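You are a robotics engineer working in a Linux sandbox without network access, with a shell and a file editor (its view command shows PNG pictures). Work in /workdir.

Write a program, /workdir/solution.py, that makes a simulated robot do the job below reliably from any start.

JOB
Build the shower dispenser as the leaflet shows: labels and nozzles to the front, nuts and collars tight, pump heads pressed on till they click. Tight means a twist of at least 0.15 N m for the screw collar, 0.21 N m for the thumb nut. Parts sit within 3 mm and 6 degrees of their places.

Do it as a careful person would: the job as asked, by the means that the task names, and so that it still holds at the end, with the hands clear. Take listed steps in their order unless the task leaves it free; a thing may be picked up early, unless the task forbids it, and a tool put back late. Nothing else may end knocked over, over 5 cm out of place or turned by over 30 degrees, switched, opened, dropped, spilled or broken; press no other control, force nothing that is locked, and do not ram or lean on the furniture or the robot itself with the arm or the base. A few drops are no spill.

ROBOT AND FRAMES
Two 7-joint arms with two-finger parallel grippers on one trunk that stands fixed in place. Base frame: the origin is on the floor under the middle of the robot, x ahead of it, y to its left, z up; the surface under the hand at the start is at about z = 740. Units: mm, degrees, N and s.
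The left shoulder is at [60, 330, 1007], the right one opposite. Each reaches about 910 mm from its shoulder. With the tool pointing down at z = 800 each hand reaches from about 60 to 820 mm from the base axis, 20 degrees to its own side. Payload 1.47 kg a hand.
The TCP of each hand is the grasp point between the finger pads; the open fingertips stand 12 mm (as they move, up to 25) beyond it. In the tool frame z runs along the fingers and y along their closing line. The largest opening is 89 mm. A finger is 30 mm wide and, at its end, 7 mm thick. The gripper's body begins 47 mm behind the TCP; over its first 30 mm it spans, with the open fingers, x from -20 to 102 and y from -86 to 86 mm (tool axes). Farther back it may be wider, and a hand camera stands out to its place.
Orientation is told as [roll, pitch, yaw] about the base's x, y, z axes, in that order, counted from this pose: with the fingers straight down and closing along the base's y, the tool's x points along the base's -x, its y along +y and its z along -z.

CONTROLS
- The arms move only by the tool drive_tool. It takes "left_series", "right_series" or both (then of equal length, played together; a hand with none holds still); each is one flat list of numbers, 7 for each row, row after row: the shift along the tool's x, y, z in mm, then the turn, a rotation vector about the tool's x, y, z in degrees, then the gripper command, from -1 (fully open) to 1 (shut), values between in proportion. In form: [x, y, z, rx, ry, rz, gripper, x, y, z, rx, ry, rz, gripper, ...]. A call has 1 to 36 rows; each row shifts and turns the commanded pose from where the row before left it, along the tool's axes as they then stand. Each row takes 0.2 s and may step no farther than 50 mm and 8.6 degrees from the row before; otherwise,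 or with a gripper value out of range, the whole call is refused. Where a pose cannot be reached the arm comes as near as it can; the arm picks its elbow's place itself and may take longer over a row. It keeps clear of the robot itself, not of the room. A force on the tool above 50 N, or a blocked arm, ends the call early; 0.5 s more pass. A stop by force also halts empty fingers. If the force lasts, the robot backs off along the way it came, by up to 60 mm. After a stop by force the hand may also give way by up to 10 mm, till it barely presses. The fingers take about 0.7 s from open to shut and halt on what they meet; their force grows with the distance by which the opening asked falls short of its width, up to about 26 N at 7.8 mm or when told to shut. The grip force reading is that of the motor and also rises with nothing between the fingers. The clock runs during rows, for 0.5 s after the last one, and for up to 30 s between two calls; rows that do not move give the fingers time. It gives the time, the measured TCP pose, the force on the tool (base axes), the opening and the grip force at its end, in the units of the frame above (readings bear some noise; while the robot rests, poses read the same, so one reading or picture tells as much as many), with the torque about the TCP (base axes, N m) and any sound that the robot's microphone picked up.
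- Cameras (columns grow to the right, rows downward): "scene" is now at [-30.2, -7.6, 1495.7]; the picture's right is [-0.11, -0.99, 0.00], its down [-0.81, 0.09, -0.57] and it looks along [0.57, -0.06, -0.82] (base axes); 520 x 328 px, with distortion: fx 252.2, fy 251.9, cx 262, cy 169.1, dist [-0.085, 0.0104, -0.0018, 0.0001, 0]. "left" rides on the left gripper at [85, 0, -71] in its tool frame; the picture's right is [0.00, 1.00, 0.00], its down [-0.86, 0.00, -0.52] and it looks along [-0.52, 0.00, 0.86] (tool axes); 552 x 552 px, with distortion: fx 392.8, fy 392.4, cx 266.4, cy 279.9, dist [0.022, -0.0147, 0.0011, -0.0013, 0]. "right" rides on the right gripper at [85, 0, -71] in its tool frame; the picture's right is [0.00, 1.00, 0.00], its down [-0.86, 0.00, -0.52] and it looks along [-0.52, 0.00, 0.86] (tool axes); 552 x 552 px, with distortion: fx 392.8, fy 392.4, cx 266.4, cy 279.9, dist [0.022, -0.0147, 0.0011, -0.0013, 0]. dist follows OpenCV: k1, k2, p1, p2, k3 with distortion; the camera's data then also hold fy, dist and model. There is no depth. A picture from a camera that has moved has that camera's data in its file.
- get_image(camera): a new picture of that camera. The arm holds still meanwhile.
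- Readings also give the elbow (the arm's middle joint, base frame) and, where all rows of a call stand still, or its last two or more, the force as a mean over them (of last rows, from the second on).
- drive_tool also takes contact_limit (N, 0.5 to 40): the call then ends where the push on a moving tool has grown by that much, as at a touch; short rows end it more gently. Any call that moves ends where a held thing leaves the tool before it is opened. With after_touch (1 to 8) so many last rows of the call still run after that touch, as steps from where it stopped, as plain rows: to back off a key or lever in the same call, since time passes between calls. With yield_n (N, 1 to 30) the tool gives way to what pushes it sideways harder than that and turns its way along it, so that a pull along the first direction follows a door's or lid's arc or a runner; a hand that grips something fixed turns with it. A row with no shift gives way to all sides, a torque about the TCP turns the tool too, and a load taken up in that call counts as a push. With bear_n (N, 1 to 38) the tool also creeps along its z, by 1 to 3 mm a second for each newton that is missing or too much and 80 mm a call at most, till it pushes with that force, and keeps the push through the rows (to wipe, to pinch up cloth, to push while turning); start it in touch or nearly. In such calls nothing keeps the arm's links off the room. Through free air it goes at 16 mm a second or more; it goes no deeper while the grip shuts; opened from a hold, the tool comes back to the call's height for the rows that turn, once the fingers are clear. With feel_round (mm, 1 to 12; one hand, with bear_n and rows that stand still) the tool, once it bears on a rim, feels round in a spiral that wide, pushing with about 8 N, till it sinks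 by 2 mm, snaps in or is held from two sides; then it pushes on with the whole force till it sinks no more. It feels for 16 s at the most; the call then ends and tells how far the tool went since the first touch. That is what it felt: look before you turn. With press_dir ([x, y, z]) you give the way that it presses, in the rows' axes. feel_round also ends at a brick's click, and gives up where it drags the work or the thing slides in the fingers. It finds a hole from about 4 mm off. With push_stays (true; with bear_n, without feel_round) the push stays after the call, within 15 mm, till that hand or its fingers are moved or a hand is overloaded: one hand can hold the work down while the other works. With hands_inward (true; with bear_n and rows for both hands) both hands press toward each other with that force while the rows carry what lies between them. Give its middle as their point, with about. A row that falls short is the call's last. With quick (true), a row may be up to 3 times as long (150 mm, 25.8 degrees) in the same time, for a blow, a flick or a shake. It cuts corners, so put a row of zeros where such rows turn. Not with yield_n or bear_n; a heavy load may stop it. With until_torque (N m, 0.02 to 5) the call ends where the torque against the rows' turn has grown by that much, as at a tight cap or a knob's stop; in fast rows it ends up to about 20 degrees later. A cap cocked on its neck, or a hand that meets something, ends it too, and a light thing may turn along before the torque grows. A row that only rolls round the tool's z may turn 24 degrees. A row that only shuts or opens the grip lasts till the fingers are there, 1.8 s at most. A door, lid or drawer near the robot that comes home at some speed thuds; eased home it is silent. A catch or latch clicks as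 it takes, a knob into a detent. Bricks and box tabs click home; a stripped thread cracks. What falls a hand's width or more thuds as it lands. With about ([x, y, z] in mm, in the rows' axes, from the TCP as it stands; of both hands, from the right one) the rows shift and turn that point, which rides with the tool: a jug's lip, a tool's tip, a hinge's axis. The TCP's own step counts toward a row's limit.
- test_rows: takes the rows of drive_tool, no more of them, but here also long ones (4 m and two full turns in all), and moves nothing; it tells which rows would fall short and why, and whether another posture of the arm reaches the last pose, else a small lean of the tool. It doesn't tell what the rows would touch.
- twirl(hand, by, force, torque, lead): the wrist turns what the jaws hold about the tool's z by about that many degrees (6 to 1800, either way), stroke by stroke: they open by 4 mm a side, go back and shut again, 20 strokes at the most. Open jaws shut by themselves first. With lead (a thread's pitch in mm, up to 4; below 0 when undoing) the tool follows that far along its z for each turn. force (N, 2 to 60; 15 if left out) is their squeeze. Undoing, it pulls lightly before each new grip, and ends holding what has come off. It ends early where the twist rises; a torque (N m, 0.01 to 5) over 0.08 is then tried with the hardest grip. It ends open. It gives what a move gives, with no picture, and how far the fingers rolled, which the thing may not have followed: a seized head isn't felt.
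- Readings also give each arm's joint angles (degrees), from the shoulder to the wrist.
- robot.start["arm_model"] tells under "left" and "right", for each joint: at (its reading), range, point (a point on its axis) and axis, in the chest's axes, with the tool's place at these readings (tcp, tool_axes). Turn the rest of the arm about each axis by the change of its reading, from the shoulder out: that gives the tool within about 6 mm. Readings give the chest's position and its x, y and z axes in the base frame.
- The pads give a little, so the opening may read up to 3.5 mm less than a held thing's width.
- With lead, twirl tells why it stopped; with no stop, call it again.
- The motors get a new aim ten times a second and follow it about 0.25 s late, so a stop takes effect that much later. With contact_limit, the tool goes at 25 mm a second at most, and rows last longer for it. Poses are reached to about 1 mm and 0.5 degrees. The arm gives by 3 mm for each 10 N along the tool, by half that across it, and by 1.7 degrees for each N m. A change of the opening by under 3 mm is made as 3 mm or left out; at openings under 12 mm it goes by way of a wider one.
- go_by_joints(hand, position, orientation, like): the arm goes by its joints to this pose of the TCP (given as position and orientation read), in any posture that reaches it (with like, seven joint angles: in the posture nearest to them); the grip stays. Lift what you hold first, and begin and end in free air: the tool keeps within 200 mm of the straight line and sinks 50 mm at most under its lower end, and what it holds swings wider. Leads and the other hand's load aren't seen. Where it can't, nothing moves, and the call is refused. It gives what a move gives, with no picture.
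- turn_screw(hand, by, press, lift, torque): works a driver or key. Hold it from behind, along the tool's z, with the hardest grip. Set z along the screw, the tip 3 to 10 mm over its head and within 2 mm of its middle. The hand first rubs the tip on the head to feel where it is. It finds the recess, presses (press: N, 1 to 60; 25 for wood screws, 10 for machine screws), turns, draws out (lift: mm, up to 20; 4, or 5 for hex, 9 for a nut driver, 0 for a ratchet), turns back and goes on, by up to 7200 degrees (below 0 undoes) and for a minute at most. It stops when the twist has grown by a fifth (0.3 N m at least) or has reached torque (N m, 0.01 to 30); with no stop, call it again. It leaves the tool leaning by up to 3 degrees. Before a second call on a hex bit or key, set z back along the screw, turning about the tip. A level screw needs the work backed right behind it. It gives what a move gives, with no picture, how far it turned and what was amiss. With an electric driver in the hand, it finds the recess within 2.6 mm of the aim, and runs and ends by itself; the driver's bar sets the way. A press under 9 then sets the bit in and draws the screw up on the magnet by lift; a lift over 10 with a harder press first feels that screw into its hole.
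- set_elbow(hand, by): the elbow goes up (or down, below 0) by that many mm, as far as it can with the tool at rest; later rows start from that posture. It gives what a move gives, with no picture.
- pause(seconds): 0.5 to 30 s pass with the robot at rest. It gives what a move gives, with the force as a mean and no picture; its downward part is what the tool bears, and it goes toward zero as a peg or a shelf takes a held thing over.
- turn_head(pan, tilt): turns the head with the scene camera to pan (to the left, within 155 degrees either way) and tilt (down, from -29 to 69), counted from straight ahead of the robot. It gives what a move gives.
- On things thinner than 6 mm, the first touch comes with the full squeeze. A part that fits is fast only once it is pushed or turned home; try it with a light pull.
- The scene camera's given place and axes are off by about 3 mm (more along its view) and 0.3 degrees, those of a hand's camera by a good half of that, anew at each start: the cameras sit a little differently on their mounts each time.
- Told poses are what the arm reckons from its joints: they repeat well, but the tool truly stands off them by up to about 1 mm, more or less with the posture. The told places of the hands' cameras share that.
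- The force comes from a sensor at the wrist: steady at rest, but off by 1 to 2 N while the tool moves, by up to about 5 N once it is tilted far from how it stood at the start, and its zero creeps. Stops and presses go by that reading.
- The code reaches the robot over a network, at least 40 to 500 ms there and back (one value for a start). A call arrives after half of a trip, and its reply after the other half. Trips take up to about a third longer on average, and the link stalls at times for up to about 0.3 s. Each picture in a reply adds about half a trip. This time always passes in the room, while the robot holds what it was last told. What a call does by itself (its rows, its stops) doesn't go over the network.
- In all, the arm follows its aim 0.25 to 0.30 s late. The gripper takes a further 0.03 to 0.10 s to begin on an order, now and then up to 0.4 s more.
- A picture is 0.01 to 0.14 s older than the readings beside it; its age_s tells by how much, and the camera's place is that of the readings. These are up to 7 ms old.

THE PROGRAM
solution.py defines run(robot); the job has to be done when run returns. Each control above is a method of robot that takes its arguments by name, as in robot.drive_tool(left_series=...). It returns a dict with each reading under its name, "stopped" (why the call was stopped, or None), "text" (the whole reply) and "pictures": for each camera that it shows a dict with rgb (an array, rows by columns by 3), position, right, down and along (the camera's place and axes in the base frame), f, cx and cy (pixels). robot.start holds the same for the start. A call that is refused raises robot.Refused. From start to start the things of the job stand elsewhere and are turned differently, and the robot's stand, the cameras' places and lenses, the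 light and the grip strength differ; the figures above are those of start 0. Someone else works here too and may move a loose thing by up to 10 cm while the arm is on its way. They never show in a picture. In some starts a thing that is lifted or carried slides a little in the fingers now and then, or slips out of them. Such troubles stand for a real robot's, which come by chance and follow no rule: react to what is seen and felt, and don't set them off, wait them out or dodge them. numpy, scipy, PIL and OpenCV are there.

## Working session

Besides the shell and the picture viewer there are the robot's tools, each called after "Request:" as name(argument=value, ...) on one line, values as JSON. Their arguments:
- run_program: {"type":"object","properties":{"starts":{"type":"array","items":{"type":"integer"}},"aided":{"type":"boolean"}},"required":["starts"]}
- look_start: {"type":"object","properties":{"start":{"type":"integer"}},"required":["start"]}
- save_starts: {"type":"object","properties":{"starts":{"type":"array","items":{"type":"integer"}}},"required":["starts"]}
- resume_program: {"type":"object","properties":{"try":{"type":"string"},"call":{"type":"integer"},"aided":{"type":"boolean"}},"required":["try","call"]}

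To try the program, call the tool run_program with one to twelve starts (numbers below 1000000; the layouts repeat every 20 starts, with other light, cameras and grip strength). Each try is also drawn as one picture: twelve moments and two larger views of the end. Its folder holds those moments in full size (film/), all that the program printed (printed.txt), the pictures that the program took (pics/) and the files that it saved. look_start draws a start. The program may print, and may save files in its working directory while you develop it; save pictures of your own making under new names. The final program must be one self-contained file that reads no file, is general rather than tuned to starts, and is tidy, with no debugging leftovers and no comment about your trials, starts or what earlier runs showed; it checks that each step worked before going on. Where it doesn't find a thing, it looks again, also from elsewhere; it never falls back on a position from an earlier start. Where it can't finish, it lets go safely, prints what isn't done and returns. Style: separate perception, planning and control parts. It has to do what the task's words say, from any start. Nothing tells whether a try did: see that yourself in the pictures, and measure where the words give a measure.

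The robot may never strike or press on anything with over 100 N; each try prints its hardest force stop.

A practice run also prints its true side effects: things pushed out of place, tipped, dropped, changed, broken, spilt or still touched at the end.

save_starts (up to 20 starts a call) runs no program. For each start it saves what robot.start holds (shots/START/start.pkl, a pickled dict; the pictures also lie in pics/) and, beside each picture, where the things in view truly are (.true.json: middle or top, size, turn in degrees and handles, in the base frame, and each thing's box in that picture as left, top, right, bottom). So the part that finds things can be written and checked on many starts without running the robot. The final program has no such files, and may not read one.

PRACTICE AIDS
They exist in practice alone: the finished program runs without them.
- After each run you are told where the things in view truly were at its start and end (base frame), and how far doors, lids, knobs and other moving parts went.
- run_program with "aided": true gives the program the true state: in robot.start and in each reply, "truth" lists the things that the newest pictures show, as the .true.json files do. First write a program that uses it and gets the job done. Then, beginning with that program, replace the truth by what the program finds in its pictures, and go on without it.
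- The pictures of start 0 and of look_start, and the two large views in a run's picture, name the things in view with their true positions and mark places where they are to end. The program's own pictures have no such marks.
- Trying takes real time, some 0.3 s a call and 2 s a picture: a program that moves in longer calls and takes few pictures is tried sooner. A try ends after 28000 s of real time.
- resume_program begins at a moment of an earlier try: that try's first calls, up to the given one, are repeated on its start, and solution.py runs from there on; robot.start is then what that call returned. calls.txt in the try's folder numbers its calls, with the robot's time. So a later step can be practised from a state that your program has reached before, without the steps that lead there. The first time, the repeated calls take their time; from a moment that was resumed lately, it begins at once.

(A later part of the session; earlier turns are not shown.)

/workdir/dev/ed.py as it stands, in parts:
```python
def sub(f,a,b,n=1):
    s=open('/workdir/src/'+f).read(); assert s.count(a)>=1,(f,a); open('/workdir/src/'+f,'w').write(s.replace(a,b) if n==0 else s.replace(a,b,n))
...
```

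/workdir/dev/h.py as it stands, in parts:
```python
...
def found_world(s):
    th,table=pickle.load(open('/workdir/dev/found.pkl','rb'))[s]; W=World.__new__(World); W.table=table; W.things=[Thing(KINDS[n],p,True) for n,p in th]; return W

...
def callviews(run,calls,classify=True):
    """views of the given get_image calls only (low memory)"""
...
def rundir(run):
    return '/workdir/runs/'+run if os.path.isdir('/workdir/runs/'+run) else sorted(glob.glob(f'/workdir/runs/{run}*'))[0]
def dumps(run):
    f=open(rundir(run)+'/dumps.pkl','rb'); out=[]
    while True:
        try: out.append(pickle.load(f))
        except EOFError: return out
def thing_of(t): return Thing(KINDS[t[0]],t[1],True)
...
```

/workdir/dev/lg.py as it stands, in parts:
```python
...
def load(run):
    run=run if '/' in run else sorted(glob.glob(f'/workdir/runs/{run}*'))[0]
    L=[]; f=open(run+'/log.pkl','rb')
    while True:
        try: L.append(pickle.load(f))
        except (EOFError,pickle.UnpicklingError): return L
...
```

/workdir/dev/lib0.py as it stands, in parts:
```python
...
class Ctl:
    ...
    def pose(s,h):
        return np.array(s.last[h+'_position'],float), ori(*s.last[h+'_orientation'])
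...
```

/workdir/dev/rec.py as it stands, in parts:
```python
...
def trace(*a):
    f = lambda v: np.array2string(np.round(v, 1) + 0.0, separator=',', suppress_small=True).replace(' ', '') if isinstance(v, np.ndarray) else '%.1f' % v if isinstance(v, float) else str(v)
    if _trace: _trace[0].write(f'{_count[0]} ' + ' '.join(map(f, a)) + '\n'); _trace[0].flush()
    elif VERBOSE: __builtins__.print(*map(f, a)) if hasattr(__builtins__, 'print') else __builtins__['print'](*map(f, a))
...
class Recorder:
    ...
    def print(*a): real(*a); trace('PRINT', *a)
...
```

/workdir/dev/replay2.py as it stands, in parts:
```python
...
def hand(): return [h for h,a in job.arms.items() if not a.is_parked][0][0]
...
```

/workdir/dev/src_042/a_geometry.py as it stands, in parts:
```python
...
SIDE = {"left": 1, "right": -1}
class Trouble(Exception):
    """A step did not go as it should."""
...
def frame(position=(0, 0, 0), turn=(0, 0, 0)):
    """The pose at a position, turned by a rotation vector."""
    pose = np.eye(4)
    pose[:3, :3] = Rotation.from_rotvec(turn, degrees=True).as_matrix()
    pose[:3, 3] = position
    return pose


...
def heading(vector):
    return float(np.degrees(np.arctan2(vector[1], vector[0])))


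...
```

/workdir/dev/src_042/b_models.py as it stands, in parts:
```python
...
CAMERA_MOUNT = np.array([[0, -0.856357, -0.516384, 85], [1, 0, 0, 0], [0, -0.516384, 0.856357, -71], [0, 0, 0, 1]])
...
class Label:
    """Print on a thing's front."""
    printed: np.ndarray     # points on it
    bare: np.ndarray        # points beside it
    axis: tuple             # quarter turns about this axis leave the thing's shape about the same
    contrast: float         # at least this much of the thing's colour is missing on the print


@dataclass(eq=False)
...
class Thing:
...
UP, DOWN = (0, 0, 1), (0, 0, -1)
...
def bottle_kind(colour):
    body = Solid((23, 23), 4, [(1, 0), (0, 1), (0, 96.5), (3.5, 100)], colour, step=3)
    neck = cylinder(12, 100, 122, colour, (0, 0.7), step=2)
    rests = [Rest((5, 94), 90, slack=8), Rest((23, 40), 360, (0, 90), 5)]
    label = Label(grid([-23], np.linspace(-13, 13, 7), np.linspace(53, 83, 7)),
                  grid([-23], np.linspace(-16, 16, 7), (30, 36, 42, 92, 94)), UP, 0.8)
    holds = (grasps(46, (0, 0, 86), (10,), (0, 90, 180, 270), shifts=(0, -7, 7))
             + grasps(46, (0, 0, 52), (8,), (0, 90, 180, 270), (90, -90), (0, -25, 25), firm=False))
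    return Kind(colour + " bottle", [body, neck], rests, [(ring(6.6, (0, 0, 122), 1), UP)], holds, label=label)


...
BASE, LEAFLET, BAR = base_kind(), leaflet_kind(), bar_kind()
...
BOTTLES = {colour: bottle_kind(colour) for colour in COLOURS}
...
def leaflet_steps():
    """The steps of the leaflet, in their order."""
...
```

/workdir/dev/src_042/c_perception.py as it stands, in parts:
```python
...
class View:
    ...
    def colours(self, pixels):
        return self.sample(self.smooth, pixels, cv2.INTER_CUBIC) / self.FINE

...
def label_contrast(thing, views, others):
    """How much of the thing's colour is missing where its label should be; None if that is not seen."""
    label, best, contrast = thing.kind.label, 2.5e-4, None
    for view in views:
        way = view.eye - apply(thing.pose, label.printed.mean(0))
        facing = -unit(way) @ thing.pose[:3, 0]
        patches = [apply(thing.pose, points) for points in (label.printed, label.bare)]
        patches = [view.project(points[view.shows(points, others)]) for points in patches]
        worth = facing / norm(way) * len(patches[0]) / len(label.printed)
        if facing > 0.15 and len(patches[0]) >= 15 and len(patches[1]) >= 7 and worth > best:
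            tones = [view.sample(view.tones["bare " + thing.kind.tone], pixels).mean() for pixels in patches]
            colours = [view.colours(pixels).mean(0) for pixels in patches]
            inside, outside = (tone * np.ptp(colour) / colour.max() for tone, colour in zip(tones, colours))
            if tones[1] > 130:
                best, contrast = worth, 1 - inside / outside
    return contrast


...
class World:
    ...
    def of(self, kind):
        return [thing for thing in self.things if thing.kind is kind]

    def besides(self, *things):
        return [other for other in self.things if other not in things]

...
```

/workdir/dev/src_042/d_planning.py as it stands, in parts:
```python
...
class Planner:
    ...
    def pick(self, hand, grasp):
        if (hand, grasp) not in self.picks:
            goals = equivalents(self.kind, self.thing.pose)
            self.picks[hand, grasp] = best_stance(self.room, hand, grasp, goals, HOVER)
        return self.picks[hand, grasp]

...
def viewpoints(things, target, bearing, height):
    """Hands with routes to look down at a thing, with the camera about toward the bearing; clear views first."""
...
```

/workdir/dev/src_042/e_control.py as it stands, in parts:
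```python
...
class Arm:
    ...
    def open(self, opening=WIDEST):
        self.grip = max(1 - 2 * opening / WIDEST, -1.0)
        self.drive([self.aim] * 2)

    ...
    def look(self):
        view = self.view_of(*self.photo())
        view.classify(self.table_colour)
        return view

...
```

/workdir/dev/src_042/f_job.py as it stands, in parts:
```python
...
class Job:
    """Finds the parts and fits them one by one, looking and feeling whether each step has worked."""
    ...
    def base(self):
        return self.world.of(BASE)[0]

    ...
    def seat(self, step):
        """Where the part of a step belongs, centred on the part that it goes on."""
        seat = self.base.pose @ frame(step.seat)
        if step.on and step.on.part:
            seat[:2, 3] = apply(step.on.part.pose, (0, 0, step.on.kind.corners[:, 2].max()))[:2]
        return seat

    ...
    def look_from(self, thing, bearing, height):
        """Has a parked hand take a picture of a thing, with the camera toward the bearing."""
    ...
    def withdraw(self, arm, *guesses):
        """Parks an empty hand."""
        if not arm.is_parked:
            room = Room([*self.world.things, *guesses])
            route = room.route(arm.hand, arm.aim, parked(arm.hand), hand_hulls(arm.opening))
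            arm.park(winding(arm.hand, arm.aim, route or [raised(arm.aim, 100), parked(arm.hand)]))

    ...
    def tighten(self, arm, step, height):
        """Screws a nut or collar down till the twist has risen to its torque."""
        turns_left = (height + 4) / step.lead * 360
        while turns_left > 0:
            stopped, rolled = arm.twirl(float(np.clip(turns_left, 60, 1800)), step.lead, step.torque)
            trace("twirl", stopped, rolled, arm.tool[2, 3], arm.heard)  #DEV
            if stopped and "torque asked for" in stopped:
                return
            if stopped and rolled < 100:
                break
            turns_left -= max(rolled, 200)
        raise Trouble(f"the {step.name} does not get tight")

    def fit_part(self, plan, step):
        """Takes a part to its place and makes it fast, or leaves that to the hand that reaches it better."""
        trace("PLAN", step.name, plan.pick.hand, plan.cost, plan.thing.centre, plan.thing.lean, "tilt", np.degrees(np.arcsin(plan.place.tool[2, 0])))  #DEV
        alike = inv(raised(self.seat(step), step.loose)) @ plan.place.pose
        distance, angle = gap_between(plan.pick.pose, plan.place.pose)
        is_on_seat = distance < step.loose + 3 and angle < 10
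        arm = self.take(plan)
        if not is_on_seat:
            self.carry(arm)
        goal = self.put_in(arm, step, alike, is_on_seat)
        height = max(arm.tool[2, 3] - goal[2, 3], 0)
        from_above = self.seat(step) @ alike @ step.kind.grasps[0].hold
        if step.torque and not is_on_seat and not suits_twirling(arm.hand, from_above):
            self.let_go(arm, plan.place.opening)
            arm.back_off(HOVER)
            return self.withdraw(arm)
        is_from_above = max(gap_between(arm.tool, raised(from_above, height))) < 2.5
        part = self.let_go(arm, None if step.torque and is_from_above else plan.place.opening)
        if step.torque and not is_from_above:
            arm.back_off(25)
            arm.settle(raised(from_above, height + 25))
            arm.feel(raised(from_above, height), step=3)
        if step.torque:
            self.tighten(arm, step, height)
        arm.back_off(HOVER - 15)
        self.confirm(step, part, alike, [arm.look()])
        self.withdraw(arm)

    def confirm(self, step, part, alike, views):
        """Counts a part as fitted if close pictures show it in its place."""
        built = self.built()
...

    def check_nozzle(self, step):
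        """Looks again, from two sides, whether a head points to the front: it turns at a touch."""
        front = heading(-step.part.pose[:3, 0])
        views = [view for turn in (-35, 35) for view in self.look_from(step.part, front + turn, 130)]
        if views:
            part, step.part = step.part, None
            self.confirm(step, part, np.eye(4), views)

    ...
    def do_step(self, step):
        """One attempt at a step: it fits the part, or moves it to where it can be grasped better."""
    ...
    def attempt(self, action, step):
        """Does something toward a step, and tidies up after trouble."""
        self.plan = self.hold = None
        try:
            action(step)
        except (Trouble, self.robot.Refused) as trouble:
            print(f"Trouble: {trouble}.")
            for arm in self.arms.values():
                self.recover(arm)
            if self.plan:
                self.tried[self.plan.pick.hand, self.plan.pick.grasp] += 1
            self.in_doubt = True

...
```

```bash
cd /workdir; for s in 69 78; do echo == $s; grep -n "does not get tight" -B16 -A22 runs/042_start$s/trace.txt | cut -c1-190; done; echo == 72; grep -v "sight\|held \|built\| on \|gripped\|width" runs/042_start72/trace.txt | cut -c1-220 | grep -B5 -A3 "short of"
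```

```text
== 69
63-276 sight 0.88 0.81 64 [0.2,0.,-0.1,0.,0.,0.]
64-281 width 27.7 [0.1,-0.2,-0.3,0.2,0.3,0.3]
65-283 gripped 0.88 [0.3,0.,-0.1] [0.2,0.,0.,0.,0.,0.]
66-284 route [[279, -124, 793], [320, -70, 793], [330, -56, 803], [401, 40, 803], [411, 54, 813], [442, 95, 813], [452, 109, 823], [462, 122, 893], [482, 122, 913], [502, 122, 913], [522, 12
67-290 held 0.95 0.90 41 [0.5,0.,-0.5,0.,0.,0.] [0.,0.,0.] [0.,-0.9,0.]
68-290 built 0.51 387 [0.1,0.3,-0.3,0.,0.,0.]
69-293 held 0.95 0.90 41 [0.4,0.,-0.5,0.,0.,0.] [0.,0.,0.] [0.,-0.9,0.]
70-293 built 0.52 721 [0.1,-0.2,0.,0.,0.,0.]
71-294 touch h=12.8 [0.5,0.] [-0.7,-0.3,0.4] 
72-295 touch h=6.4 [0.3,-0.8] [-0.7,-0.6,0.9] 
73-296 twirl None 1200.0 884.8 
74-297 twirl None 1034.0 882.2 
75-298 twirl None 509.0 882.0 
76-299 twirl None 350.0 882.1 
77-300 twirl None 666.0 882.4 
78-301 twirl None 60.0 882.5 
79:301 PRINT Trouble: the left thumb nut does not get tight.
80-360 survey 23 []
81-361 PLAN left thumb nut left 0.1 [522.2,121.8,864.9] 0.2 tilt 0.0
82-366 sight 0.77 0.77 64 [-1.5,0.1,-4.9,0.,0.,0.]
83-372 sight 0.74 0.70 64 [2.2,0.,-4.6,0.,0.,0.]
84-376 sight 0.71 0.70 64 [2.7,0.,-4.7,0.,0.,0.]
85-378 width 28.1 [0.1,0.2,0.1,-0.1,-0.1,0.2]
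86-380 gripped 0.37 [-0.3,0.,-0.4] [-0.6,0.,0.,0.,0.,0.]
87-385 touch h=5.2 [0.5,-0.7] [-0.7,0.1,-0.8] 
88-386 twirl None 277.0 887.5 
89-387 twirl the twist at the wrist rose to the torque asked for 59.0 887.9 
90-390 confirm 0.97 64 [0.2,-0.3,-0.2,0.,0.,0.]
91-394 PLAN right thumb nut left 0.1 [533.3,220.8,747.] 0.0 tilt 0.0
92-400 sight 1.00 0.98 64 [0.5,0.2,-0.7,0.,0.,0.]
93-403 sight 0.98 0.97 64 [0.5,0.1,-0.9,0.,0.,0.]
94-410 sight 0.94 0.91 64 [0.3,0.1,-0.5,0.,0.,0.]
95-412 width 27.1 [-0.2,0.7,0.9,0.3,0.1,-0.2]
96-414 gripped 0.88 [0.1,0.1,-0.3] [-0.2,0.,0.,0.,0.,0.]
97-415 route [[533, 221, 843], [517, 213, 853], [500, 205, 853], [483, 196, 863], [350, 131, 863], [441, -3, 863], [451, -18, 893], [461, -32, 903], [471, -47, 923], [521, -121, 923], [521, 
98-421 held 0.88 0.85 40 [0.5,0.,-0.6,0.,0.,0.] [0.,0.,-0.1] [0.,-0.9,0.]
99-421 built 0.68 401 [-0.1,-0.8,0.3,0.,0.,0.1]
100-427 held 0.93 0.90 40 [0.6,0.,-0.6,0.,0.,0.] [0.,0.,0.] [0.,-0.5,0.]
101-427 built 0.63 749 [0.,0.,0.1,0.,0.,0.]
== 78
65-283 PLAN left thumb nut left 0.3 [427.4,188.7,747.] 0.0 tilt 0.0
66-288 sight 0.98 0.98 64 [2.2,-0.3,-0.9,0.,0.,0.]
67-291 sight 1.00 1.00 64 [0.6,0.1,-0.8,0.,0.,0.]
68-297 sight 0.91 0.83 64 [0.2,0.,-0.3,0.,0.,0.]
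69-298 width 28.1 [-0.1,0.,-0.4,0.,-0.2,-0.1]
70-300 gripped 0.93 [0.5,-0.1,-0.2] [0.3,-0.1,0.,0.,0.,0.]
71-301 route [[429, 188, 793], [412, 176, 793], [430, 175, 793], [447, 175, 813], [465, 174, 813], [483, 174, 833], [500, 173, 903], [518, 173, 903], [536, 172, 913], [553, 172, 913], [571, 
72-306 held 0.90 0.91 42 [0.5,0.1,-0.5,0.,0.,0.] [0.,0.,-0.1] [0.,-0.8,0.]
73-306 built 0.55 370 [-0.3,0.7,-1.,0.,0.,0.]
74-309 held 0.88 0.88 42 [0.4,0.1,-0.5,0.,0.,0.] [0.,0.,0.] [0.,-0.6,0.]
75-309 built 0.53 694 [-0.7,0.6,0.3,0.,0.,-0.1]
76-313 touch h=6.5 [0.7,-0.1] [1.1,0.5,0.6] 
77-314 twirl None 910.0 885.6 
78-315 twirl None 930.0 884.3 
79-316 twirl None 420.0 884.1 
80-317 twirl the arm has no room for the strokes 2.0 884.2 
81:317 PRINT Trouble: the left thumb nut does not get tight.
82-376 survey 23 []
83-377 PLAN left thumb nut left 0.4 [570.8,172.4,865.] 0.1 tilt 0.0
84-382 sight 0.73 0.72 64 [-1.3,-0.3,-4.6,0.,0.,0.]
85-387 sight 0.80 0.77 64 [2.6,0.6,-4.9,0.,0.,0.]
86-390 sight 0.78 0.73 64 [2.7,0.7,-5.,0.,0.,0.]
87-393 width 27.7 [0.7,-0.2,0.9,-0.1,0.,0.2]
88-395 gripped 0.52 [-0.8,-0.2,-1.1] [-1.7,0.1,0.,0.,0.,0.]
89-400 touch h=5.5 [0.5,-0.1] [-0.2,-1.,0.2] 
90-401 twirl the twist at the wrist rose to the torque asked for 463.0 887.2 
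91-404 confirm 1.00 46 [0.4,-0.7,0.2,0.,0.,0.]
92-408 PLAN right thumb nut right 0.0 [451.6,-60.3,747.] 0.0 tilt 0.0
93-413 sight 0.98 0.98 64 [0.,0.5,-0.8,0.,0.,0.]
94-419 sight 0.94 0.98 64 [0.9,0.,-1.2,0.,0.,0.]
95-422 sight 0.85 0.81 64 [0.,0.,0.1,0.,0.,0.]
96-423 width 28.1 [0.3,-1.,-0.4,-0.1,0.1,0.]
97-425 gripped 0.95 [0.3,-0.1,-0.4] [0.,-0.1,0.,0.,0.,0.]
98-426 route [[451, -60, 793], [391, -65, 793], [445, -67, 793], [463, -67, 813], [480, -68, 813], [498, -68, 893], [516, -69, 893], [534, -69, 913], [552, -70, 913], [570, -71, 920], [570, 
99-431 held 0.88 0.86 42 [0.9,0.,-1.1,0.,0.,0.] [0.1,0.,-0.2] [0.,-0.7,0.]
100-431 built 0.69 407 [1.7,-2.2,0.,0.,0.,0.]
101-434 held 0.86 0.81 42 [0.9,0.,-1.,0.,0.,0.] [0.1,0.,-0.1] [0.,-0.6,0.]
102-434 built 0.65 758 [0.,0.,-0.2,0.,0.,0.1]
103-439 touch h=6.3 [0.3,0.7] [0.7,0.4,0.5] 
== 72
1135 touch h=7.8 [-0.7,-0.1] [-0.4,-1.1,1.1] 
1136 touch h=-0.1 [-0.7,0.3] [-1.7,-2.,2.1] snap
1140 confirm 0.85 142 [-0.8,-0.4,0.,0.,0.,-1.4]
1144 RELAY pump head right 17.7 [293.3,-86.8,748.1] 90.0 [297.3,-98.2,747.7] 27.5
1163 route [[290, -88, 788], [342, -87, 788], [347, -87, 808], [351, -87, 808], [355, -87, 818], [386, -86, 818], [298, -86, 818], [298, -86, 790]]
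1168 PRINT Trouble: the right arm ended 63 mm and 41 degrees short of its pose.
1236 survey 23 []
1237 RELAY pump head right 17.8 [293.2,-87.3,748.1] 90.1 [297.3,-98.2,747.7] 27.5
1263 route [[290, -88, 788], [342, -87, 788], [347, -87, 808], [351, -87, 808], [355, -87, 818], [386, -86, 818], [298, -86, 818], [298, -86, 790]]
1268 PRINT Trouble: the right arm ended 64 mm and 41 degrees short of its pose.
1272 PRINT Trouble: the right arm ended 53 mm and 156 degrees short of its pose.
1331 seek pump head 55.4 [307.2,-128.8,749.2] 180.0
1355 identify pump head [(36, 179, 749), (36, 180, 749), (28, 0, 749), (27, 89, 748)] [(34, 177, 749), (34, 177, 749), (30, 2, 749)]
1355 survey 23 []
```

```bash
cd /workdir; cat > dev/l3.py <<'E'
import pickle,numpy as np
np.set_printoptions(suppress=True,precision=2,linewidth=170)
R=pickle.load(open('lab0.pkl','rb'))+pickle.load(open('lab1.pkl','rb'))
R=[r for r in R if r['worth']>2.5e-4]
for r in R:
    i,o=(t*np.ptp(c)/c.max() for t,c in zip(r['tones'],r['cols'])); r['old']=1-i/max(o,1e-6)
    ch={'orange':2,'green':2,'blue':0}[r['col']]
    r['gain']=(r['cols'][0][ch]+6)/(r['cols'][1][ch]+6)
    r['gain2']=((r['cols'][0]+6)/(r['cols'][1]+6)).max()
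for col in ('orange','green','blue'):
  for lab in (True,False):
    Q=[r for r in R if r['col']==col and (r['turn']==0)==lab]
    print(col,lab,len(Q),'old',np.percentile([r['old'] for r in Q],[0,5,50,95,100]),'gain',np.percentile([r['gain2'] for r in Q],[0,5,50,95,100]))
print('low labels')
for r in sorted([r for r in R if r['turn']==0],key=lambda r:r['gain2'])[:14]: print(r['run'],r['col'],r['call'],r['close'],round(r['facing'],2),round(r['old'],2),round(r['gain2'],2),np.array(r['tones']),r['cols'],r['n'])
print('high bare')
for r in sorted([r for r in R if r['turn']!=0],key=lambda r:-r['gain2'])[:14]: print(r['run'],r['col'],r['call'],r['close'],round(r['facing'],2),round(r['old'],2),round(r['gain2'],2),np.array(r['tones']),r['cols'],r['n'])
print('high old')
for r in sorted([r for r in R if r['turn']!=0 and r['tones'][1]>130],key=lambda r:-r['old'])[:8]: print(r['run'],r['col'],r['call'],r['close'],round(r['facing'],2),round(r['old'],2),round(r['gain2'],2),np.array(r['tones']),r['cols'],r['n'])
E
cd dev; python l3.py; cd ..; cat src/e_control.py; for s in 69 78; do grep -n twirl runs/042_start$s/calls.txt | head -9| cut -c1-200; done
```

```text
orange True 51 old [0.97 1.   1.   1.   1.  ] gain [1.32 1.76 3.59 5.13 5.52]
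orange False 108 old [-0.53 -0.22 -0.01  0.5   0.91] gain [0.93 0.99 1.02 1.08 1.13]
green True 34 old [0.84 0.97 1.   1.   1.  ] gain [1.33 1.58 1.93 2.64 2.7 ]
green False 134 old [-14.6   -3.    -0.01   0.02   0.06] gain [0.86 0.92 1.02 1.11 1.37]
blue True 50 old [0.84 0.98 1.   1.   1.  ] gain [1.44 1.71 2.22 3.16 4.03]
blue False 125 old [-3.91 -0.66 -0.03  0.43  0.87] gain [0.93 0.98 1.02 1.09 1.34]
low labels
042_start78 orange 66 True 0.23 0.97 1.32 [ 3.02 63.03] [array([108.16,  94.42,  70.01]), array([103.96,  78.15,  51.4 ])] [49, 35]
042_start67 green 10 False 0.16 0.95 1.33 [  7.45 125.4 ] [array([134.94, 127.82, 108.52]), array([103.17, 103.99,  79.9 ])] [49, 35]
040_start65 blue 22 False 0.16 1.0 1.44 [ 0.  30.4] [array([125.  , 109.23,  86.25]), array([84.94, 79.62, 74.04])] [49, 35]
042_start74 green 18 False 0.16 0.84 1.45 [ 35.24 173.03] [array([176.01, 162.8 , 133.19]), array([119.46, 129.52,  90.46])] [49, 35]
042_start77 blue 30 False 0.26 1.0 1.6 [  0.16 142.63] [array([150.2 , 143.07, 126.14]), array([91.39, 94.63, 99.27])] [49, 35]
042_start70 orange 26 False 0.17 1.0 1.64 [  0.   102.57] [array([110.68,  98.3 ,  72.42]), array([113.82,  77.86,  41.81])] [49, 35]
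042_start78 green 124 True 0.23 1.0 1.65 [  0.22 240.29] [array([134.48, 122.12,  92.82]), array([79.51, 84.18, 54.03])] [49, 35]
040_start56 green 154 True 0.25 1.0 1.65 [  0.9 235.4] [array([142.25, 129.21, 102.09]), array([85.92, 90.04, 59.56])] [49, 35]
042_start70 green 119 True 0.26 1.0 1.65 [  0.82 234.03] [array([120.98, 109.65,  83.41]), array([70.78, 75.48, 48.79])] [49, 35]
040_start58 green 392 True 0.23 1.0 1.7 [  0.   251.31] [array([125.27, 118.48,  94.74]), array([71.41, 81.57, 54.58])] [49, 35]
042_start78 blue 182 True 0.25 1.0 1.71 [ 0.   72.83] [array([134.69, 121.41,  91.97]), array([76.24, 77.05, 73.87])] [49, 35]
042_start71 green 57 False 0.28 1.0 1.71 [  0.04 152.6 ] [array([132.95, 123.51, 100.14]), array([75.17, 80.04, 58.83])] [49, 35]
040_start62 blue 10 False 0.17 0.97 1.71 [  6.39 160.06] [array([164.87, 157.91, 142.55]), array([ 93.72, 103.94, 118.9 ])] [49, 35]
040_start66 green 154 True 0.26 1.0 1.72 [  0.   252.71] [array([124.33, 112.69,  89.8 ]), array([69.84, 76.41, 49.86])] [49, 35]
high bare
042_start71 green 57 False 0.68 -14.6 1.37 [165.96  23.09] [array([48.99, 65.53, 46.24]), array([44.98, 46.37, 40.08])] [24, 22]
040_start66 blue 30 False 0.69 -0.7 1.34 [150.29 101.6 ] [array([63.52, 70.91, 80.9 ]), array([47.89, 52.74, 58.92])] [49, 35]
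042_start71 green 26 False 0.46 -1.73 1.24 [217.35 101.6 ] [array([42.41, 58.56, 37.24]), array([38.59, 46.17, 32.98])] [49, 35]
042_start73 green 41 False 0.25 -0.01 1.2 [251.94 232.7 ] [array([57.56, 71.33, 47.05]), array([49.39, 60.31, 38.34])] [49, 33]
042_start77 blue 53 False 0.22 0.24 1.19 [27.62 74.79] [array([70.68, 67.08, 63.96]), array([58.19, 56.43, 55.51])] [48, 24]
042_start71 green 53 False 0.43 -1.69 1.18 [213.92 101.6 ] [array([45.01, 63.74, 42.5 ]), array([42.64, 52.93, 39.13])] [49, 35]
042_start71 green 30 False 0.71 -1.47 1.17 [202.31 101.6 ] [array([39.95, 56.52, 35.59]), array([38.29, 47.35, 33.22])] [49, 35]
042_start73 green 53 False 0.4 0.04 1.16 [254. 254.] [array([37.29, 58.01, 32.93]), array([32.7 , 49.78, 27.47])] [49, 35]
040_start57 blue 53 False 0.22 0.87 1.16 [ 3.95 25.14] [array([76.36, 74.81, 68.16]), array([67.1 , 65.09, 58.03])] [43, 21]
040_start65 orange 57 False 0.77 0.0 1.13 [250.26 249.21] [array([113.33,  61.38,  10.4 ]), array([101.41,  54.58,   8.56])] [46, 28]
042_start73 orange 26 False 0.16 0.87 1.12 [ 13.63 100.97] [array([154.9 , 102.62,  58.58]), array([155.63,  99.84,  51.59])] [49, 35]
042_start77 green 22 False 0.33 -0.04 1.11 [254.   246.63] [array([35.33, 56.94, 35.27]), array([33.24, 50.6 , 31.57])] [49, 35]
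040_start63 green 10 False 0.16 0.06 1.11 [247.86 248.89] [array([90.  , 99.57, 68.02]), array([80.63, 94.35, 62.66])] [49, 35]
042_start70 blue 30 False 0.35 0.05 1.11 [251.18 244.38] [array([50.22, 56.27, 62.51]), array([44.79, 50.81, 56.93])] [49, 21]
high old
040_start61 blue 194 True 0.25 0.86 1.05 [ 67.84 132.71] [array([70.3 , 71.33, 71.67]), array([66.8 , 69.41, 71.81])] [49, 35]
040_start65 blue 215 True 0.26 0.69 1.05 [169.33 201.66] [array([70.33, 71.11, 73.15]), array([66.82, 69.88, 74.66])] [49, 35]
040_start65 orange 106 True 0.26 0.53 1.1 [ 75.65 150.69] [array([117.61,  75.55,  42.49]), array([118.84,  73.89,  38.11])] [49, 35]
042_start68 blue 10 False 0.16 0.5 1.05 [159.55 170.23] [array([ 97.51,  97.02, 102.35]), array([ 92.57,  94.72, 102.56])] [49, 35]
040_start55 blue 180 True 0.24 0.49 1.02 [101.24 133.49] [array([63.44, 67.23, 68.23]), array([61.76, 66.42, 68.97])] [49, 35]
040_start58 blue 451 True 0.25 0.44 1.04 [146.33 175.69] [array([65.71, 71.33, 75.81]), array([62.9 , 70.7 , 78.32])] [49, 35]
042_start70 blue 177 True 0.26 0.4 1.03 [112.33 137.77] [array([61.54, 63.83, 63.32]), array([59.48, 62.21, 62.55])] [49, 35]
040_start63 orange 97 True 0.26 0.4 1.08 [ 85.96 136.89] [array([87.17, 57.54, 32.22]), array([85.81, 55.65, 29.41])] [49, 35]


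# ======================================================================================
# Control
# ======================================================================================

def row_steps(start, poses, step, turn=8.0):
    """The shifts and turns, along the tool's axes, that lead through the poses in small steps."""
    steps = []
    for pose in poses:
        change = inv(start) @ pose
        spin = turn_of(change)
        count = int(np.ceil(max(norm(change[:3, 3]) / step, norm(spin) / turn, 1) - 1e-6))
        steps += [[*(change[:3, 3] @ frame(turn=spin * i / count)[:3, :3] / count), *(spin / count)]
                  for i in range(count)]
        start = pose
    return steps


class Arm:
    """One arm, with its gripper and its camera."""

    ELBOW_UP = [-29, -30, 0, 125, 0, 85, -139]

    def __init__(self, robot, hand):
        self.robot, self.hand = robot, hand
        self.mount, self.table_colour = CAMERA_MOUNT, None
        self.grip, self.heard, self.is_parked = -1.0, "", False
        self.note(robot.start)
        self.aim = self.tool

    def note(self, reply):
        """Takes the readings from a reply."""
        self.tool = tool_frame(reply[self.hand + "_position"], *reply[self.hand + "_orientation"])
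        self.opening = reply[self.hand + "_gripper_width"]
        self.force = np.array(reply[self.hand + "_force"], float)
        self.heard += str(reply.get("heard") or "")
        return reply

    def series(self, steps):
        return {self.hand + "_series": [float(value) for step in steps for value in (*step, self.grip)]}

    def drive(self, poses, step=30.0, **options):
        """Moves through the poses. Tells whether a touch ended the move."""
        steps, self.is_parked = row_steps(self.aim, poses, step), False
        for first in range(0, len(steps), 36):
            stopped = self.note(self.robot.drive_tool(**self.series(steps[first:first + 36]), **options))["stopped"]
            if stopped:
                self.aim = self.tool
                if "as much as was asked" not in stopped:
                    raise Trouble(f"the {self.hand} arm {stopped}")
                return True
        self.aim = poses[-1]
        return False

    def can_follow(self, corners):
        """Whether the robot itself finds every pose along the corners in reach."""
        steps = row_steps(self.aim, winding(self.hand, self.aim, corners, 250, 60), 1000, 180)
        try:
            return "fall short" not in self.robot.test_rows(**self.series(steps[:36]))["text"]
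        except self.robot.Refused:
            return False

    def travel(self, corners):
        """Goes through free air along a route, slowly where it comes down among the things at its end."""
        comes_down = len(corners) > 1 and corners[-2][2, 3] > corners[-1][2, 3] + 5
        self.drive(winding(self.hand, self.aim, corners[:-1] if comes_down else corners))
        if comes_down and self.feel(corners[-1], 10, 5):
            raise Trouble(f"the {self.hand} hand met something on its way down")
        self.pause()
        distance, angle = gap_between(self.tool, corners[-1])
        if distance > 8 or angle > 4:
            raise Trouble(f"the {self.hand} arm ended {distance:.0f} mm and {angle:.0f} degrees short of its pose")

    def pause(self):
        self.note(self.robot.pause(seconds=0.5))

    def stop(self):
        """Takes where the tool is for its aim."""
        self.pause()
        self.aim = self.tool

    def settle(self, pose, within=0.5):
        """Makes a short move through free air, and corrects it by the readings unless it meets something."""
        force = self.force
        for _ in range(4):
            distance, angle = gap_between(self.tool, pose)
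            if (distance < within and angle < 0.25) or (self.force[2] > 6 and self.force[2] > force[2] + 5):
                return
            self.aim = self.tool
            self.drive([pose], 12)

    def feel(self, pose, limit=4.0, step=1.5):
        """Moves slowly toward a pose. Tells whether it touched something."""
        return self.drive([pose], step, contact_limit=limit)

    def feel_round(self, force):
        """Bears down and feels round in a spiral. Tells whether the held thing has sunk into a hole."""
        down = (-self.tool[2, :3]).tolist()
        reply = self.robot.drive_tool(**self.series([[0] * 6] * 5), bear_n=force, feel_round=2.5, press_dir=down)
        self.note(reply)
        self.aim = self.tool
        trace("felt", reply["stopped"])  #DEV
        return "it sank" in (reply["stopped"] or "")

    def back_off(self, height):
        self.drive([raised(self.aim, height)], 12)

    def open(self, opening=WIDEST):
        self.grip = max(1 - 2 * opening / WIDEST, -1.0)
        self.drive([self.aim] * 2)

    def shut(self):
        self.grip = 1.0
        self.drive([self.aim] * 3)

    def twirl(self, by, lead, torque):
        """Turns what is between the jaws. Gives why it stopped, if it did, and how far the fingers rolled."""
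        reply = self.note(self.robot.twirl(hand=self.hand, by=by, force=15, torque=torque, lead=lead))
        self.aim, self.grip = self.tool, 1 - 2 * self.opening / WIDEST
        return reply["stopped"], abs(reply.get("fingers rolled", by))

    def park(self, corners):
        """Goes out of the way along a route, and takes up the posture with the elbow up."""
        self.drive(corners)
        self.open()
        home = parked(self.hand)
        try:
            self.note(self.robot.go_by_joints(hand=self.hand, position=home[:3, 3].tolist(),
                                              orientation=[0, 0, SIDE[self.hand] * 70], like=self.ELBOW_UP))
        except self.robot.Refused:
            self.pause()
        self.aim, self.is_parked = self.tool, True

    def photo(self):
        """A picture from the arm at rest, with the tool's pose and the opening."""
        self.pause()
        return self.robot.get_image(camera=self.hand)["pictures"][self.hand], self.tool, self.opening

    def view_of(self, picture, tool, opening):
        return View(picture, tool @ self.mount).without(tool, finger_hulls(round(opening)))

    def look(self):
        view = self.view_of(*self.photo())
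        view.classify(self.table_colour)
        return view

    def scan(self, places):
        """Takes pictures from above the places, given as (x, y, yaw) for the left hand."""
        side, photos = SIDE[self.hand], []
        for x, y, yaw in places:
            self.travel([tool_frame((x, side * y, CEILING - 20), yaw=side * yaw)])
            photos.append(self.photo())
        self.park(winding(self.hand, self.aim, [parked(self.hand)]))
        if self.table_colour is None:
            self.mount = camera_mount([photo[0] for photo in photos])
            self.table_colour = table_colour([self.view_of(*photo) for photo in photos])
        views = [self.view_of(*photo) for photo in photos]
        for view in views:
            view.classify(self.table_colour)
        return views
296:296 583.7 s twirl
297:297 663.7 s twirl
298:298 740.6 s twirl
299:299 811.7 s twirl
300:300 875.5 s twirl
301:301 883.4 s twirl
386:386 1097.5 s twirl
387:387 1129.5 s twirl
433:433 1262.5 s twirl
314:314 565.9 s twirl
315:315 626.0 s twirl
316:316 687.9 s twirl
317:317 713.5 s twirl
401:401 890.2 s twirl
440:440 1007.2 s twirl
441:441 1066.9 s twirl
442:442 1089.8 s twirl
632:632 1475.4 s twirl
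```

```bash
cd /workdir; grep -n "class Trouble" -A4 src/*.py; cat > /tmp/e.py <<'E'
exec(open('/workdir/dev/ed.py').read())
sub('b_models.py','''    contrast: float         # at least this much of the thing's colour is missing on the print
''','''    contrast: float         # at least this much of the thing's colour is missing on the print
    paler: float = 0.0      # and it is so many times paler, which a face that is greyed by a reflection is not
''')
sub('b_models.py','(30, 36, 42, 92, 94)), UP, 0.8)','(30, 36, 42, 92, 94)), UP, 0.8, 1.25)')
sub('c_perception.py','''            if tones[1] > 130:
                best, contrast = worth, 1 - inside / outside
''','''            if tones[1] > 130:
                is_pale = np.max((colours[0] + 6) / (colours[1] + 6)) > label.paler
                best, contrast = worth, 1 - inside / outside if is_pale else 0.0
''')
sub('f_job.py','''        self.confirm(step, part, alike, [arm.look()])
        self.withdraw(arm)
''','''        self.confirm(step, part, alike, [arm.look()])
        self.withdraw(arm)
        if step.kind in BOTTLES.values():
            self.check_label(step)
''')
sub('f_job.py','''    def check_nozzle(self, step):''','''    def check_label(self, step):
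        """Looks from the front whether a bottle shows its label there."""
        part = step.part
        views = self.look_from(part, heading(-part.pose[:3, 0]), 200)
        contrast = label_contrast(part, views, self.world.besides(part))
        trace("front", len(views), contrast)  #DEV
        if contrast is not None and contrast < part.kind.label.contrast / 2:
            step.part, part.front_known = None, False
            raise Trouble(f"the {step.name} does not have its label to the front")

    def check_nozzle(self, step):''')
sub('f_job.py','(height + 4) / step.lead','(height + 8) / step.lead')
sub('f_job.py','''                self.tried[self.plan.pick.hand, self.plan.pick.grasp] += 1
''','''                self.tried[self.plan.pick.hand, self.plan.pick.grasp] += 2 if isinstance(trouble, OutOfReach) else 1
''')
sub('e_control.py','''            raise Trouble(f"the {self.hand} arm ended {distance''','''            raise OutOfReach(f"the {self.hand} arm ended {distance''')
E
python /tmp/e.py; grep -n "def viewpoints" -A22 src/d_planning.py; sed -n '/^class Planner/,$p' src/d_planning.py | head -150; cat dev/t3.py | head -40
```

```text
src/a_geometry.py:22:class Trouble(Exception):
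src/a_geometry.py-23-    """A step did not go as it should."""
src/a_geometry.py-24-
src/a_geometry.py-25-
src/a_geometry.py-26-# ======================================================================================
373:def viewpoints(things, target, bearing, height):
374-    """Hands with routes to look down at a thing, with the camera about toward the bearing; clear views first."""
375-    room, hulls, point = Room([*things, target]), hand_hulls(WIDEST), target.centre
376-    top = np.r_[point[:2], max(apply(target.pose, target.kind.corners)[:, 2].max(), point[2] + 10)]
377-    hands = sorted(SIDE, key=lambda hand: norm(point - shoulder(hand)))
378-    for choosy, away, turn, higher in itertools.product((True, False), (110, 40), (0, 25, -25, 50, -50), (0, 50, 100)):
379-        eye = point + apply(frame(turn=(0, 0, bearing + turn)), (away, 0, height + higher))
380-        if choosy and any(solid.hides(apply(inv(other.pose), eye), apply(inv(other.pose), [top]), 4)
381-                          for other in things if norm(other.centre - point) > 1 for solid in other.kind.solids):
382-            continue
383-        for pitch, hand in itertools.product((0, 20, -20), hands):
384-            tool = tool_frame(eye, 0, pitch, bearing + turn + 180) @ frame(-CAMERA_MOUNT[:3, 3])
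385-            is_aimed = unit(point - eye) @ (tool @ CAMERA_MOUNT)[:3, 2] > 0.88
386-            if is_aimed and spare_reach(hand, tool) > 0 and room.gap(tool, hulls) > 25:
387-                route = room.route(hand, parked(hand), tool, hulls)
388-                if route:
389-                    yield hand, route
class Planner:
    """Finds ways to move one thing among the others."""

    def __init__(self, things, thing):
        self.thing, self.kind, self.things = thing, thing.kind, things
        self.room, self.picks = Room([other for other in things if other is not thing]), {}

    def pick(self, hand, grasp):
        if (hand, grasp) not in self.picks:
            goals = equivalents(self.kind, self.thing.pose)
            self.picks[hand, grasp] = best_stance(self.room, hand, grasp, goals, HOVER)
        return self.picks[hand, grasp]

    def approach(self, hand, tool, opening):
        return Room(self.things).route(hand, parked(hand), raised(tool, HOVER), hand_hulls(opening))

    def transfers(self, goals_for, lift, facing):
        """Pairs of stances that take the thing to one of the goals for its grasps, the best first."""
        waiting = []
        for grasp in self.kind.grasps:
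            while waiting and waiting[0][0] < grasp.cost + 3:
                yield waiting.pop(0)[1:]
            goals = goals_for(grasp) if any(self.picks.get((hand, grasp), True) for hand in SIDE) else []
            for hand in SIDE if goals else []:
                pick = self.pick(hand, grasp)
                place = pick and best_stance(self.room, hand, grasp, goals, lift, facing)
                if place:
                    far = norm(self.thing.pose[:2, 3] - shoulder(hand)[:2]) / 300
                    waiting.append((grasp.cost + pick.cost + place.cost + far, pick, place))
            waiting.sort(key=lambda entry: entry[0])
        yield from (entry[1:] for entry in waiting)

    def plans(self, goals_for, lift, facing=None):
        """The ways, with their routes, to take the thing to one of the goals, the best first."""
        for pick, place in itertools.islice(self.transfers(goals_for, lift, facing), 40):
            hulls = hand_hulls(pick.grasp.width, self.kind, pick.grasp.hold)
            carry = self.room.route(pick.hand, pick.tool, raised(place.tool, lift), hulls)
            approach = carry and self.approach(pick.hand, pick.tool, pick.opening)
            if approach:
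                yield Plan(self.thing, pick, place, lift, approach, carry)

    def to_seat(self, seat, step):
        """The ways to take the thing to its seat."""
        goals_for = functools.partial(seatings, self.kind, raised(seat, step.loose))
        return self.plans(goals_for, step.entry - step.loose + 25, heading(seat[:3, 0]))

    def is_handy(self, seat, step):
        """Whether the thing can well be taken from where it is to its seat."""
        plan = next(self.to_seat(seat, step), None)
        return plan is not None and plan.cost < self.kind.grasps[0].cost + (9 if self.thing.lean < 5 else 30)

    def to_open_place(self, world, later, seat, step):
        """Ways to put the thing down in the open, if possible so that it is handy once the later things stand."""
        kind, others = self.kind, [other for other in later if other is not self.thing]
        spots = free_spots(world, self.things + later, self.thing)
        for choosy, rest, spot in itertools.product((True, False), kind.rests, spots):
            places = [frame(spot, (0, 0, yaw)) for yaw in range(0, 360, 45)]
            if not rest.slack or not next(self.plans(functools.partial(landings, kind, rest, places), 25), None):
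                continue
            if choosy:
                places = [place for place in places
                          if Planner(others, Thing(kind, place @ rest.pose)).is_handy(seat, step)]
            yield from itertools.islice(self.plans(functools.partial(landings, kind, rest, places), 25), 6)

    def ways_out(self, world, length=45.0):
        """Level shifts that take the thing away from its neighbours, the best first."""
        skin = apply(self.thing.pose, self.kind.skin[::3])
        tree = cKDTree(self.room.points[self.room.points[:, 2] > self.thing.foot + 2])
        ways = [apply(frame(turn=(0, 0, bearing)), (length, 0, 0)) for bearing in range(0, 360, 30)]
        gaps = np.array([[tree.query(skin + share * way)[0].min() for share in (0, 0.2, 0.5, 1)] for way in ways])
        return [ways[i] for i in np.argsort(-gaps.sum(1))
                if gaps[i].min() > min(gaps[i, 0] - 1.5, 10) and world.inside_table(skin + ways[i]).min() > 20]

    def shoves(self, world):
        """Ways to push the thing out of a tight place from behind, or to drag it by its top."""
        thing, hulls, itself = self.thing, hand_hulls(0), Room([self.thing])
        for way, lean, yaw in itertools.product(self.ways_out(world), (0, -20, 20, -40, 40), range(0, 360, 30)):
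            tool = tool_frame((0, 0, 0), 0, lean, yaw) @ frame((15 * np.sign(lean), 0, -tip_reach(0)))
            behind = (frame((*(thing.centre - share * way)[:2], thing.foot + 1.5)) @ tool
                      for share in np.arange(0, self.kind.radius + 35, 3) / norm(way))
            starts = [next((start for start in behind if itself.gap_going_down(start, hulls[:6]) > 2.5), None)]
            if thing.kind in (BAR, *TAGS.values()) and abs(thing.pose[2, :3]).max() > 0.95:
                starts.append(frame((*thing.centre[:2], 2 * thing.centre[2] - thing.foot - 2.5)) @ tool)
            for start, hand in itertools.product(starts, SIDE):
                if start is not None and self.can_shove(hand, start, way, hulls):
                    approach = self.approach(hand, start, 0)
                    if approach:
                        yield Shove(hand, start, way, approach)

    def can_shove(self, hand, start, way, hulls):
        poses = [frame(share * way) @ start for share in (0, 0.25, 0.5, 0.75, 1)]
        return (all(spare_reach(hand, pose) > 10 and self.room.gap(pose, hulls) > 0.8 for pose in poses)
                and all(self.room.gap_going_down(pose, hulls) > 0.8 for pose in (poses[0], poses[-1])))


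def free_spots(world, things, thing, count=3):
    """Open places on the table, in good reach, to put a thing down for a new grasp."""
    spots = grid(np.arange(260, 640, 15), np.arange(-480, 481, 15), [TABLE])
    points = Room([other for other in things if other is not thing]).points
    room = world.inside_table(spots) + 10
    for height in (0, 30, 60):
        high = points[points[:, 2] > TABLE + height, :2]
        room = np.minimum(room, cKDTree(high).query(spots[:, :2])[0] - height) if len(high) else room
    room -= thing.kind.radius
    worth = np.minimum(room, 55) - norm(spots - (400, 0, TABLE), axis=1) / 20 - norm(spots - thing.centre, axis=1) / 40
    worth[room < 12] = -np.inf
    found = []
    while len(found) < count and np.isfinite(worth.max()):
        found.append(spots[worth.argmax()])
        worth[norm(spots - found[-1], axis=1) < 90] = -np.inf
    return found


def viewpoints(things, target, bearing, height):
    """Hands with routes to look down at a thing, with the camera about toward the bearing; clear views first."""
    room, hulls, point = Room([*things, target]), hand_hulls(WIDEST), target.centre
    top = np.r_[point[:2], max(apply(target.pose, target.kind.corners)[:, 2].max(), point[2] + 10)]
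    hands = sorted(SIDE, key=lambda hand: norm(point - shoulder(hand)))
    for choosy, away, turn, higher in itertools.product((True, False), (110, 40), (0, 25, -25, 50, -50), (0, 50, 100)):
        eye = point + apply(frame(turn=(0, 0, bearing + turn)), (away, 0, height + higher))
        if choosy and any(solid.hides(apply(inv(other.pose), eye), apply(inv(other.pose), [top]), 4)
                          for other in things if norm(other.centre - point) > 1 for solid in other.kind.solids):
            continue
        for pitch, hand in itertools.product((0, 20, -20), hands):
            tool = tool_frame(eye, 0, pitch, bearing + turn + 180) @ frame(-CAMERA_MOUNT[:3, 3])
            is_aimed = unit(point - eye) @ (tool @ CAMERA_MOUNT)[:3, 2] > 0.88
            if is_aimed and spare_reach(hand, tool) > 0 and room.gap(tool, hulls) > 25:
                route = room.route(hand, parked(hand), tool, hulls)
                if route:
                    yield hand, route
exec(open('/workdir/dev/h.py').read())
print({k.name:len(k.grasps) for k in KINDS.values()})
class FakeArm:
    def can_follow(s,r): return True
def one(s):
    cv2.setNumThreads(1)
    W=found_world(s); out=f'{s:2d} '; t0=time.time()
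    job=Job.__new__(Job); job.steps=leaflet_steps(); job.world=W; job.tried=collections.Counter(); job.arms={h:FakeArm() for h in SIDE}
    job.in_doubt=job.room_made=False; log=[]
    def relay(plan,step):
        log.append(f'[R {plan.thing.kind.name[-6:]} {plan.cost:.0f}]'); plan.thing.pose=plan.place.pose
    def fit_part(plan,step):
        tilt=np.degrees(np.arcsin(plan.pick.tool[2,0]))
        log.append(f'{plan.pick.hand[0]}{plan.cost:.0f}'+(f'/{tilt:.0f}' if abs(tilt)>1 else ''))
        plan.thing.pose=job.seat(step); step.part=plan.thing
    job.relay,job.fit_part=relay,fit_part
    job.survey=lambda step: log.append('SURVEY')
    for st in job.steps:
        for _ in range(4):
            if st.part: break
            try: job.do_step(st)
            except Trouble as e: log.append(f'!!{e}'); break
        if not st.part: break
    return out+' '.join(log)+f' {time.time()-t0:.0f}s'
from multiprocessing import Pool
for r in Pool(2).imap(one,eval(sys.argv[1]) if len(sys.argv)>1 else range(20)): print(r,flush=True)
```

```bash
cd /workdir; cat > /tmp/e.py <<'E'
exec(open('/workdir/dev/ed.py').read())
sub('a_geometry.py','''    """A step did not go as it should."""
''','''    """A step did not go as it should."""


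class OutOfReach(Trouble):
    """An arm did not get to its pose, and would not get there the same way next time."""
''')
E
python /tmp/e.py; cat > dev/l4.py <<'E'
from h import *
class FakeArm:
    def can_follow(s,r): return True
if sys.argv[1]=='0':
  for run in ('042_start71','042_start69','042_start77'):
    rd=rundir(run); imgs=[int(l.split()[0]) for l in open(rd+'/calls.txt') if 'get_image' in l][-6:]
    V=callviews(run,imgs); d=dumps(run)[0]; base=[thing_of(t) for t in d['things'] if t[0]==BASE.name][0]
    things=[base]+[Thing(st.kind,base.pose@frame(st.seat)) for st in leaflet_steps()]
    for t in things[1:4]: print(run,t.kind.name,[None if c is None else round(float(c),2) for c in (label_contrast(t,[V[i]],[o for o in things if o is not t]) for i in imgs)],flush=True)
else:
  for s in (11,3,18):
    W=found_world(s); job=Job.__new__(Job); job.steps=leaflet_steps(); job.world=W; job.tried=collections.Counter(); job.arms={h:FakeArm() for h in SIDE}
    job.in_doubt=False; job.room_made=True; log=[]
    def relay(plan,step): log.append(f'[R {plan.cost:.0f}]'); plan.thing.pose=plan.place.pose
    def fit_part(plan,step): log.append(f'{plan.pick.hand[0]}{plan.cost:.0f}'); plan.thing.pose=job.seat(step); step.part=plan.thing
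    job.relay,job.fit_part=relay,fit_part
    for st in job.steps[:3]:
        th=W.of(st.kind)[0]; th.pose=job.seat(st)
        t0=time.time(); vp=next(viewpoints(W.things,th,heading(-th.pose[:3,0]),200),None)
        if vp:
            eye=(vp[1][-1]@CAMERA_MOUNT)[:3,3]; log.append(f'view {vp[0]} {(eye-th.centre).round()} {time.time()-t0:.1f}s')
        for turn in (90,180):
            th.pose=job.seat(st)@frame(turn=(0,0,turn)); st.part=None
            for _ in range(3):
                if st.part: break
                try: job.do_step(st)
                except Trouble as e: log.append(f'!!{e}'); break
        print(s,st.name,log,flush=True); log.clear()
E
cd dev; (OMP_NUM_THREADS=1 timeout 150 python l4.py 0 & OMP_NUM_THREADS=1 timeout 150 python l4.py 1; wait)
```

```text
042_start71 orange bottle [1.0, 1.0, 1.0, 1.0, 1.0, 1.0]
042_start71 green bottle [0.97, 0.87, 0.99, 0.99, 0.93, 0.99]
042_start71 blue bottle [-0.18, 0.0, 0.0, 0.0, 0.0, 0.0]
042_start69 orange bottle [1.0, 1.0, 1.0, 1.0, 1.0, 1.0]
042_start69 green bottle [1.0, 1.0, 1.0, 1.0, 1.0, 1.0]
042_start69 blue bottle [1.0, 1.0, 1.0, 1.0, 1.0, 1.0]
042_start77 orange bottle [1.0, 1.0, 0.99, 1.0, 1.0, 1.0]
042_start77 green bottle [1.0, 0.99, 0.91, 1.0, 0.98, 1.0]
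042_start77 blue bottle [1.0, 1.0, 0.99, 1.0, 1.0, 1.0]
11 orange bottle ['view left [-110.   -0.  200.] 0.0s', 'l9', 'l8']
11 green bottle ['view right [-110.   -0.  200.] 0.0s', 'r4', 'r2']
11 blue bottle ['view right [-110.   -0.  200.] 0.0s', 'r7', 'r2']
3 orange bottle ['view left [-110.    0.  200.] 0.0s', 'l6', 'l2']
3 green bottle ['view right [-110.    0.  200.] 0.0s', 'r4', 'r2']
3 blue bottle ['view right [-110.    0.  200.] 0.0s', 'r7', 'r2']
18 orange bottle ['view left [-110.   -0.  200.] 0.0s', 'l7', 'l2']
18 green bottle ['view left [-110.   -0.  200.] 0.0s', 'l4', 'l2']
18 blue bottle ['view right [-110.   -0.  200.] 0.0s', 'r7', 'r2']
```

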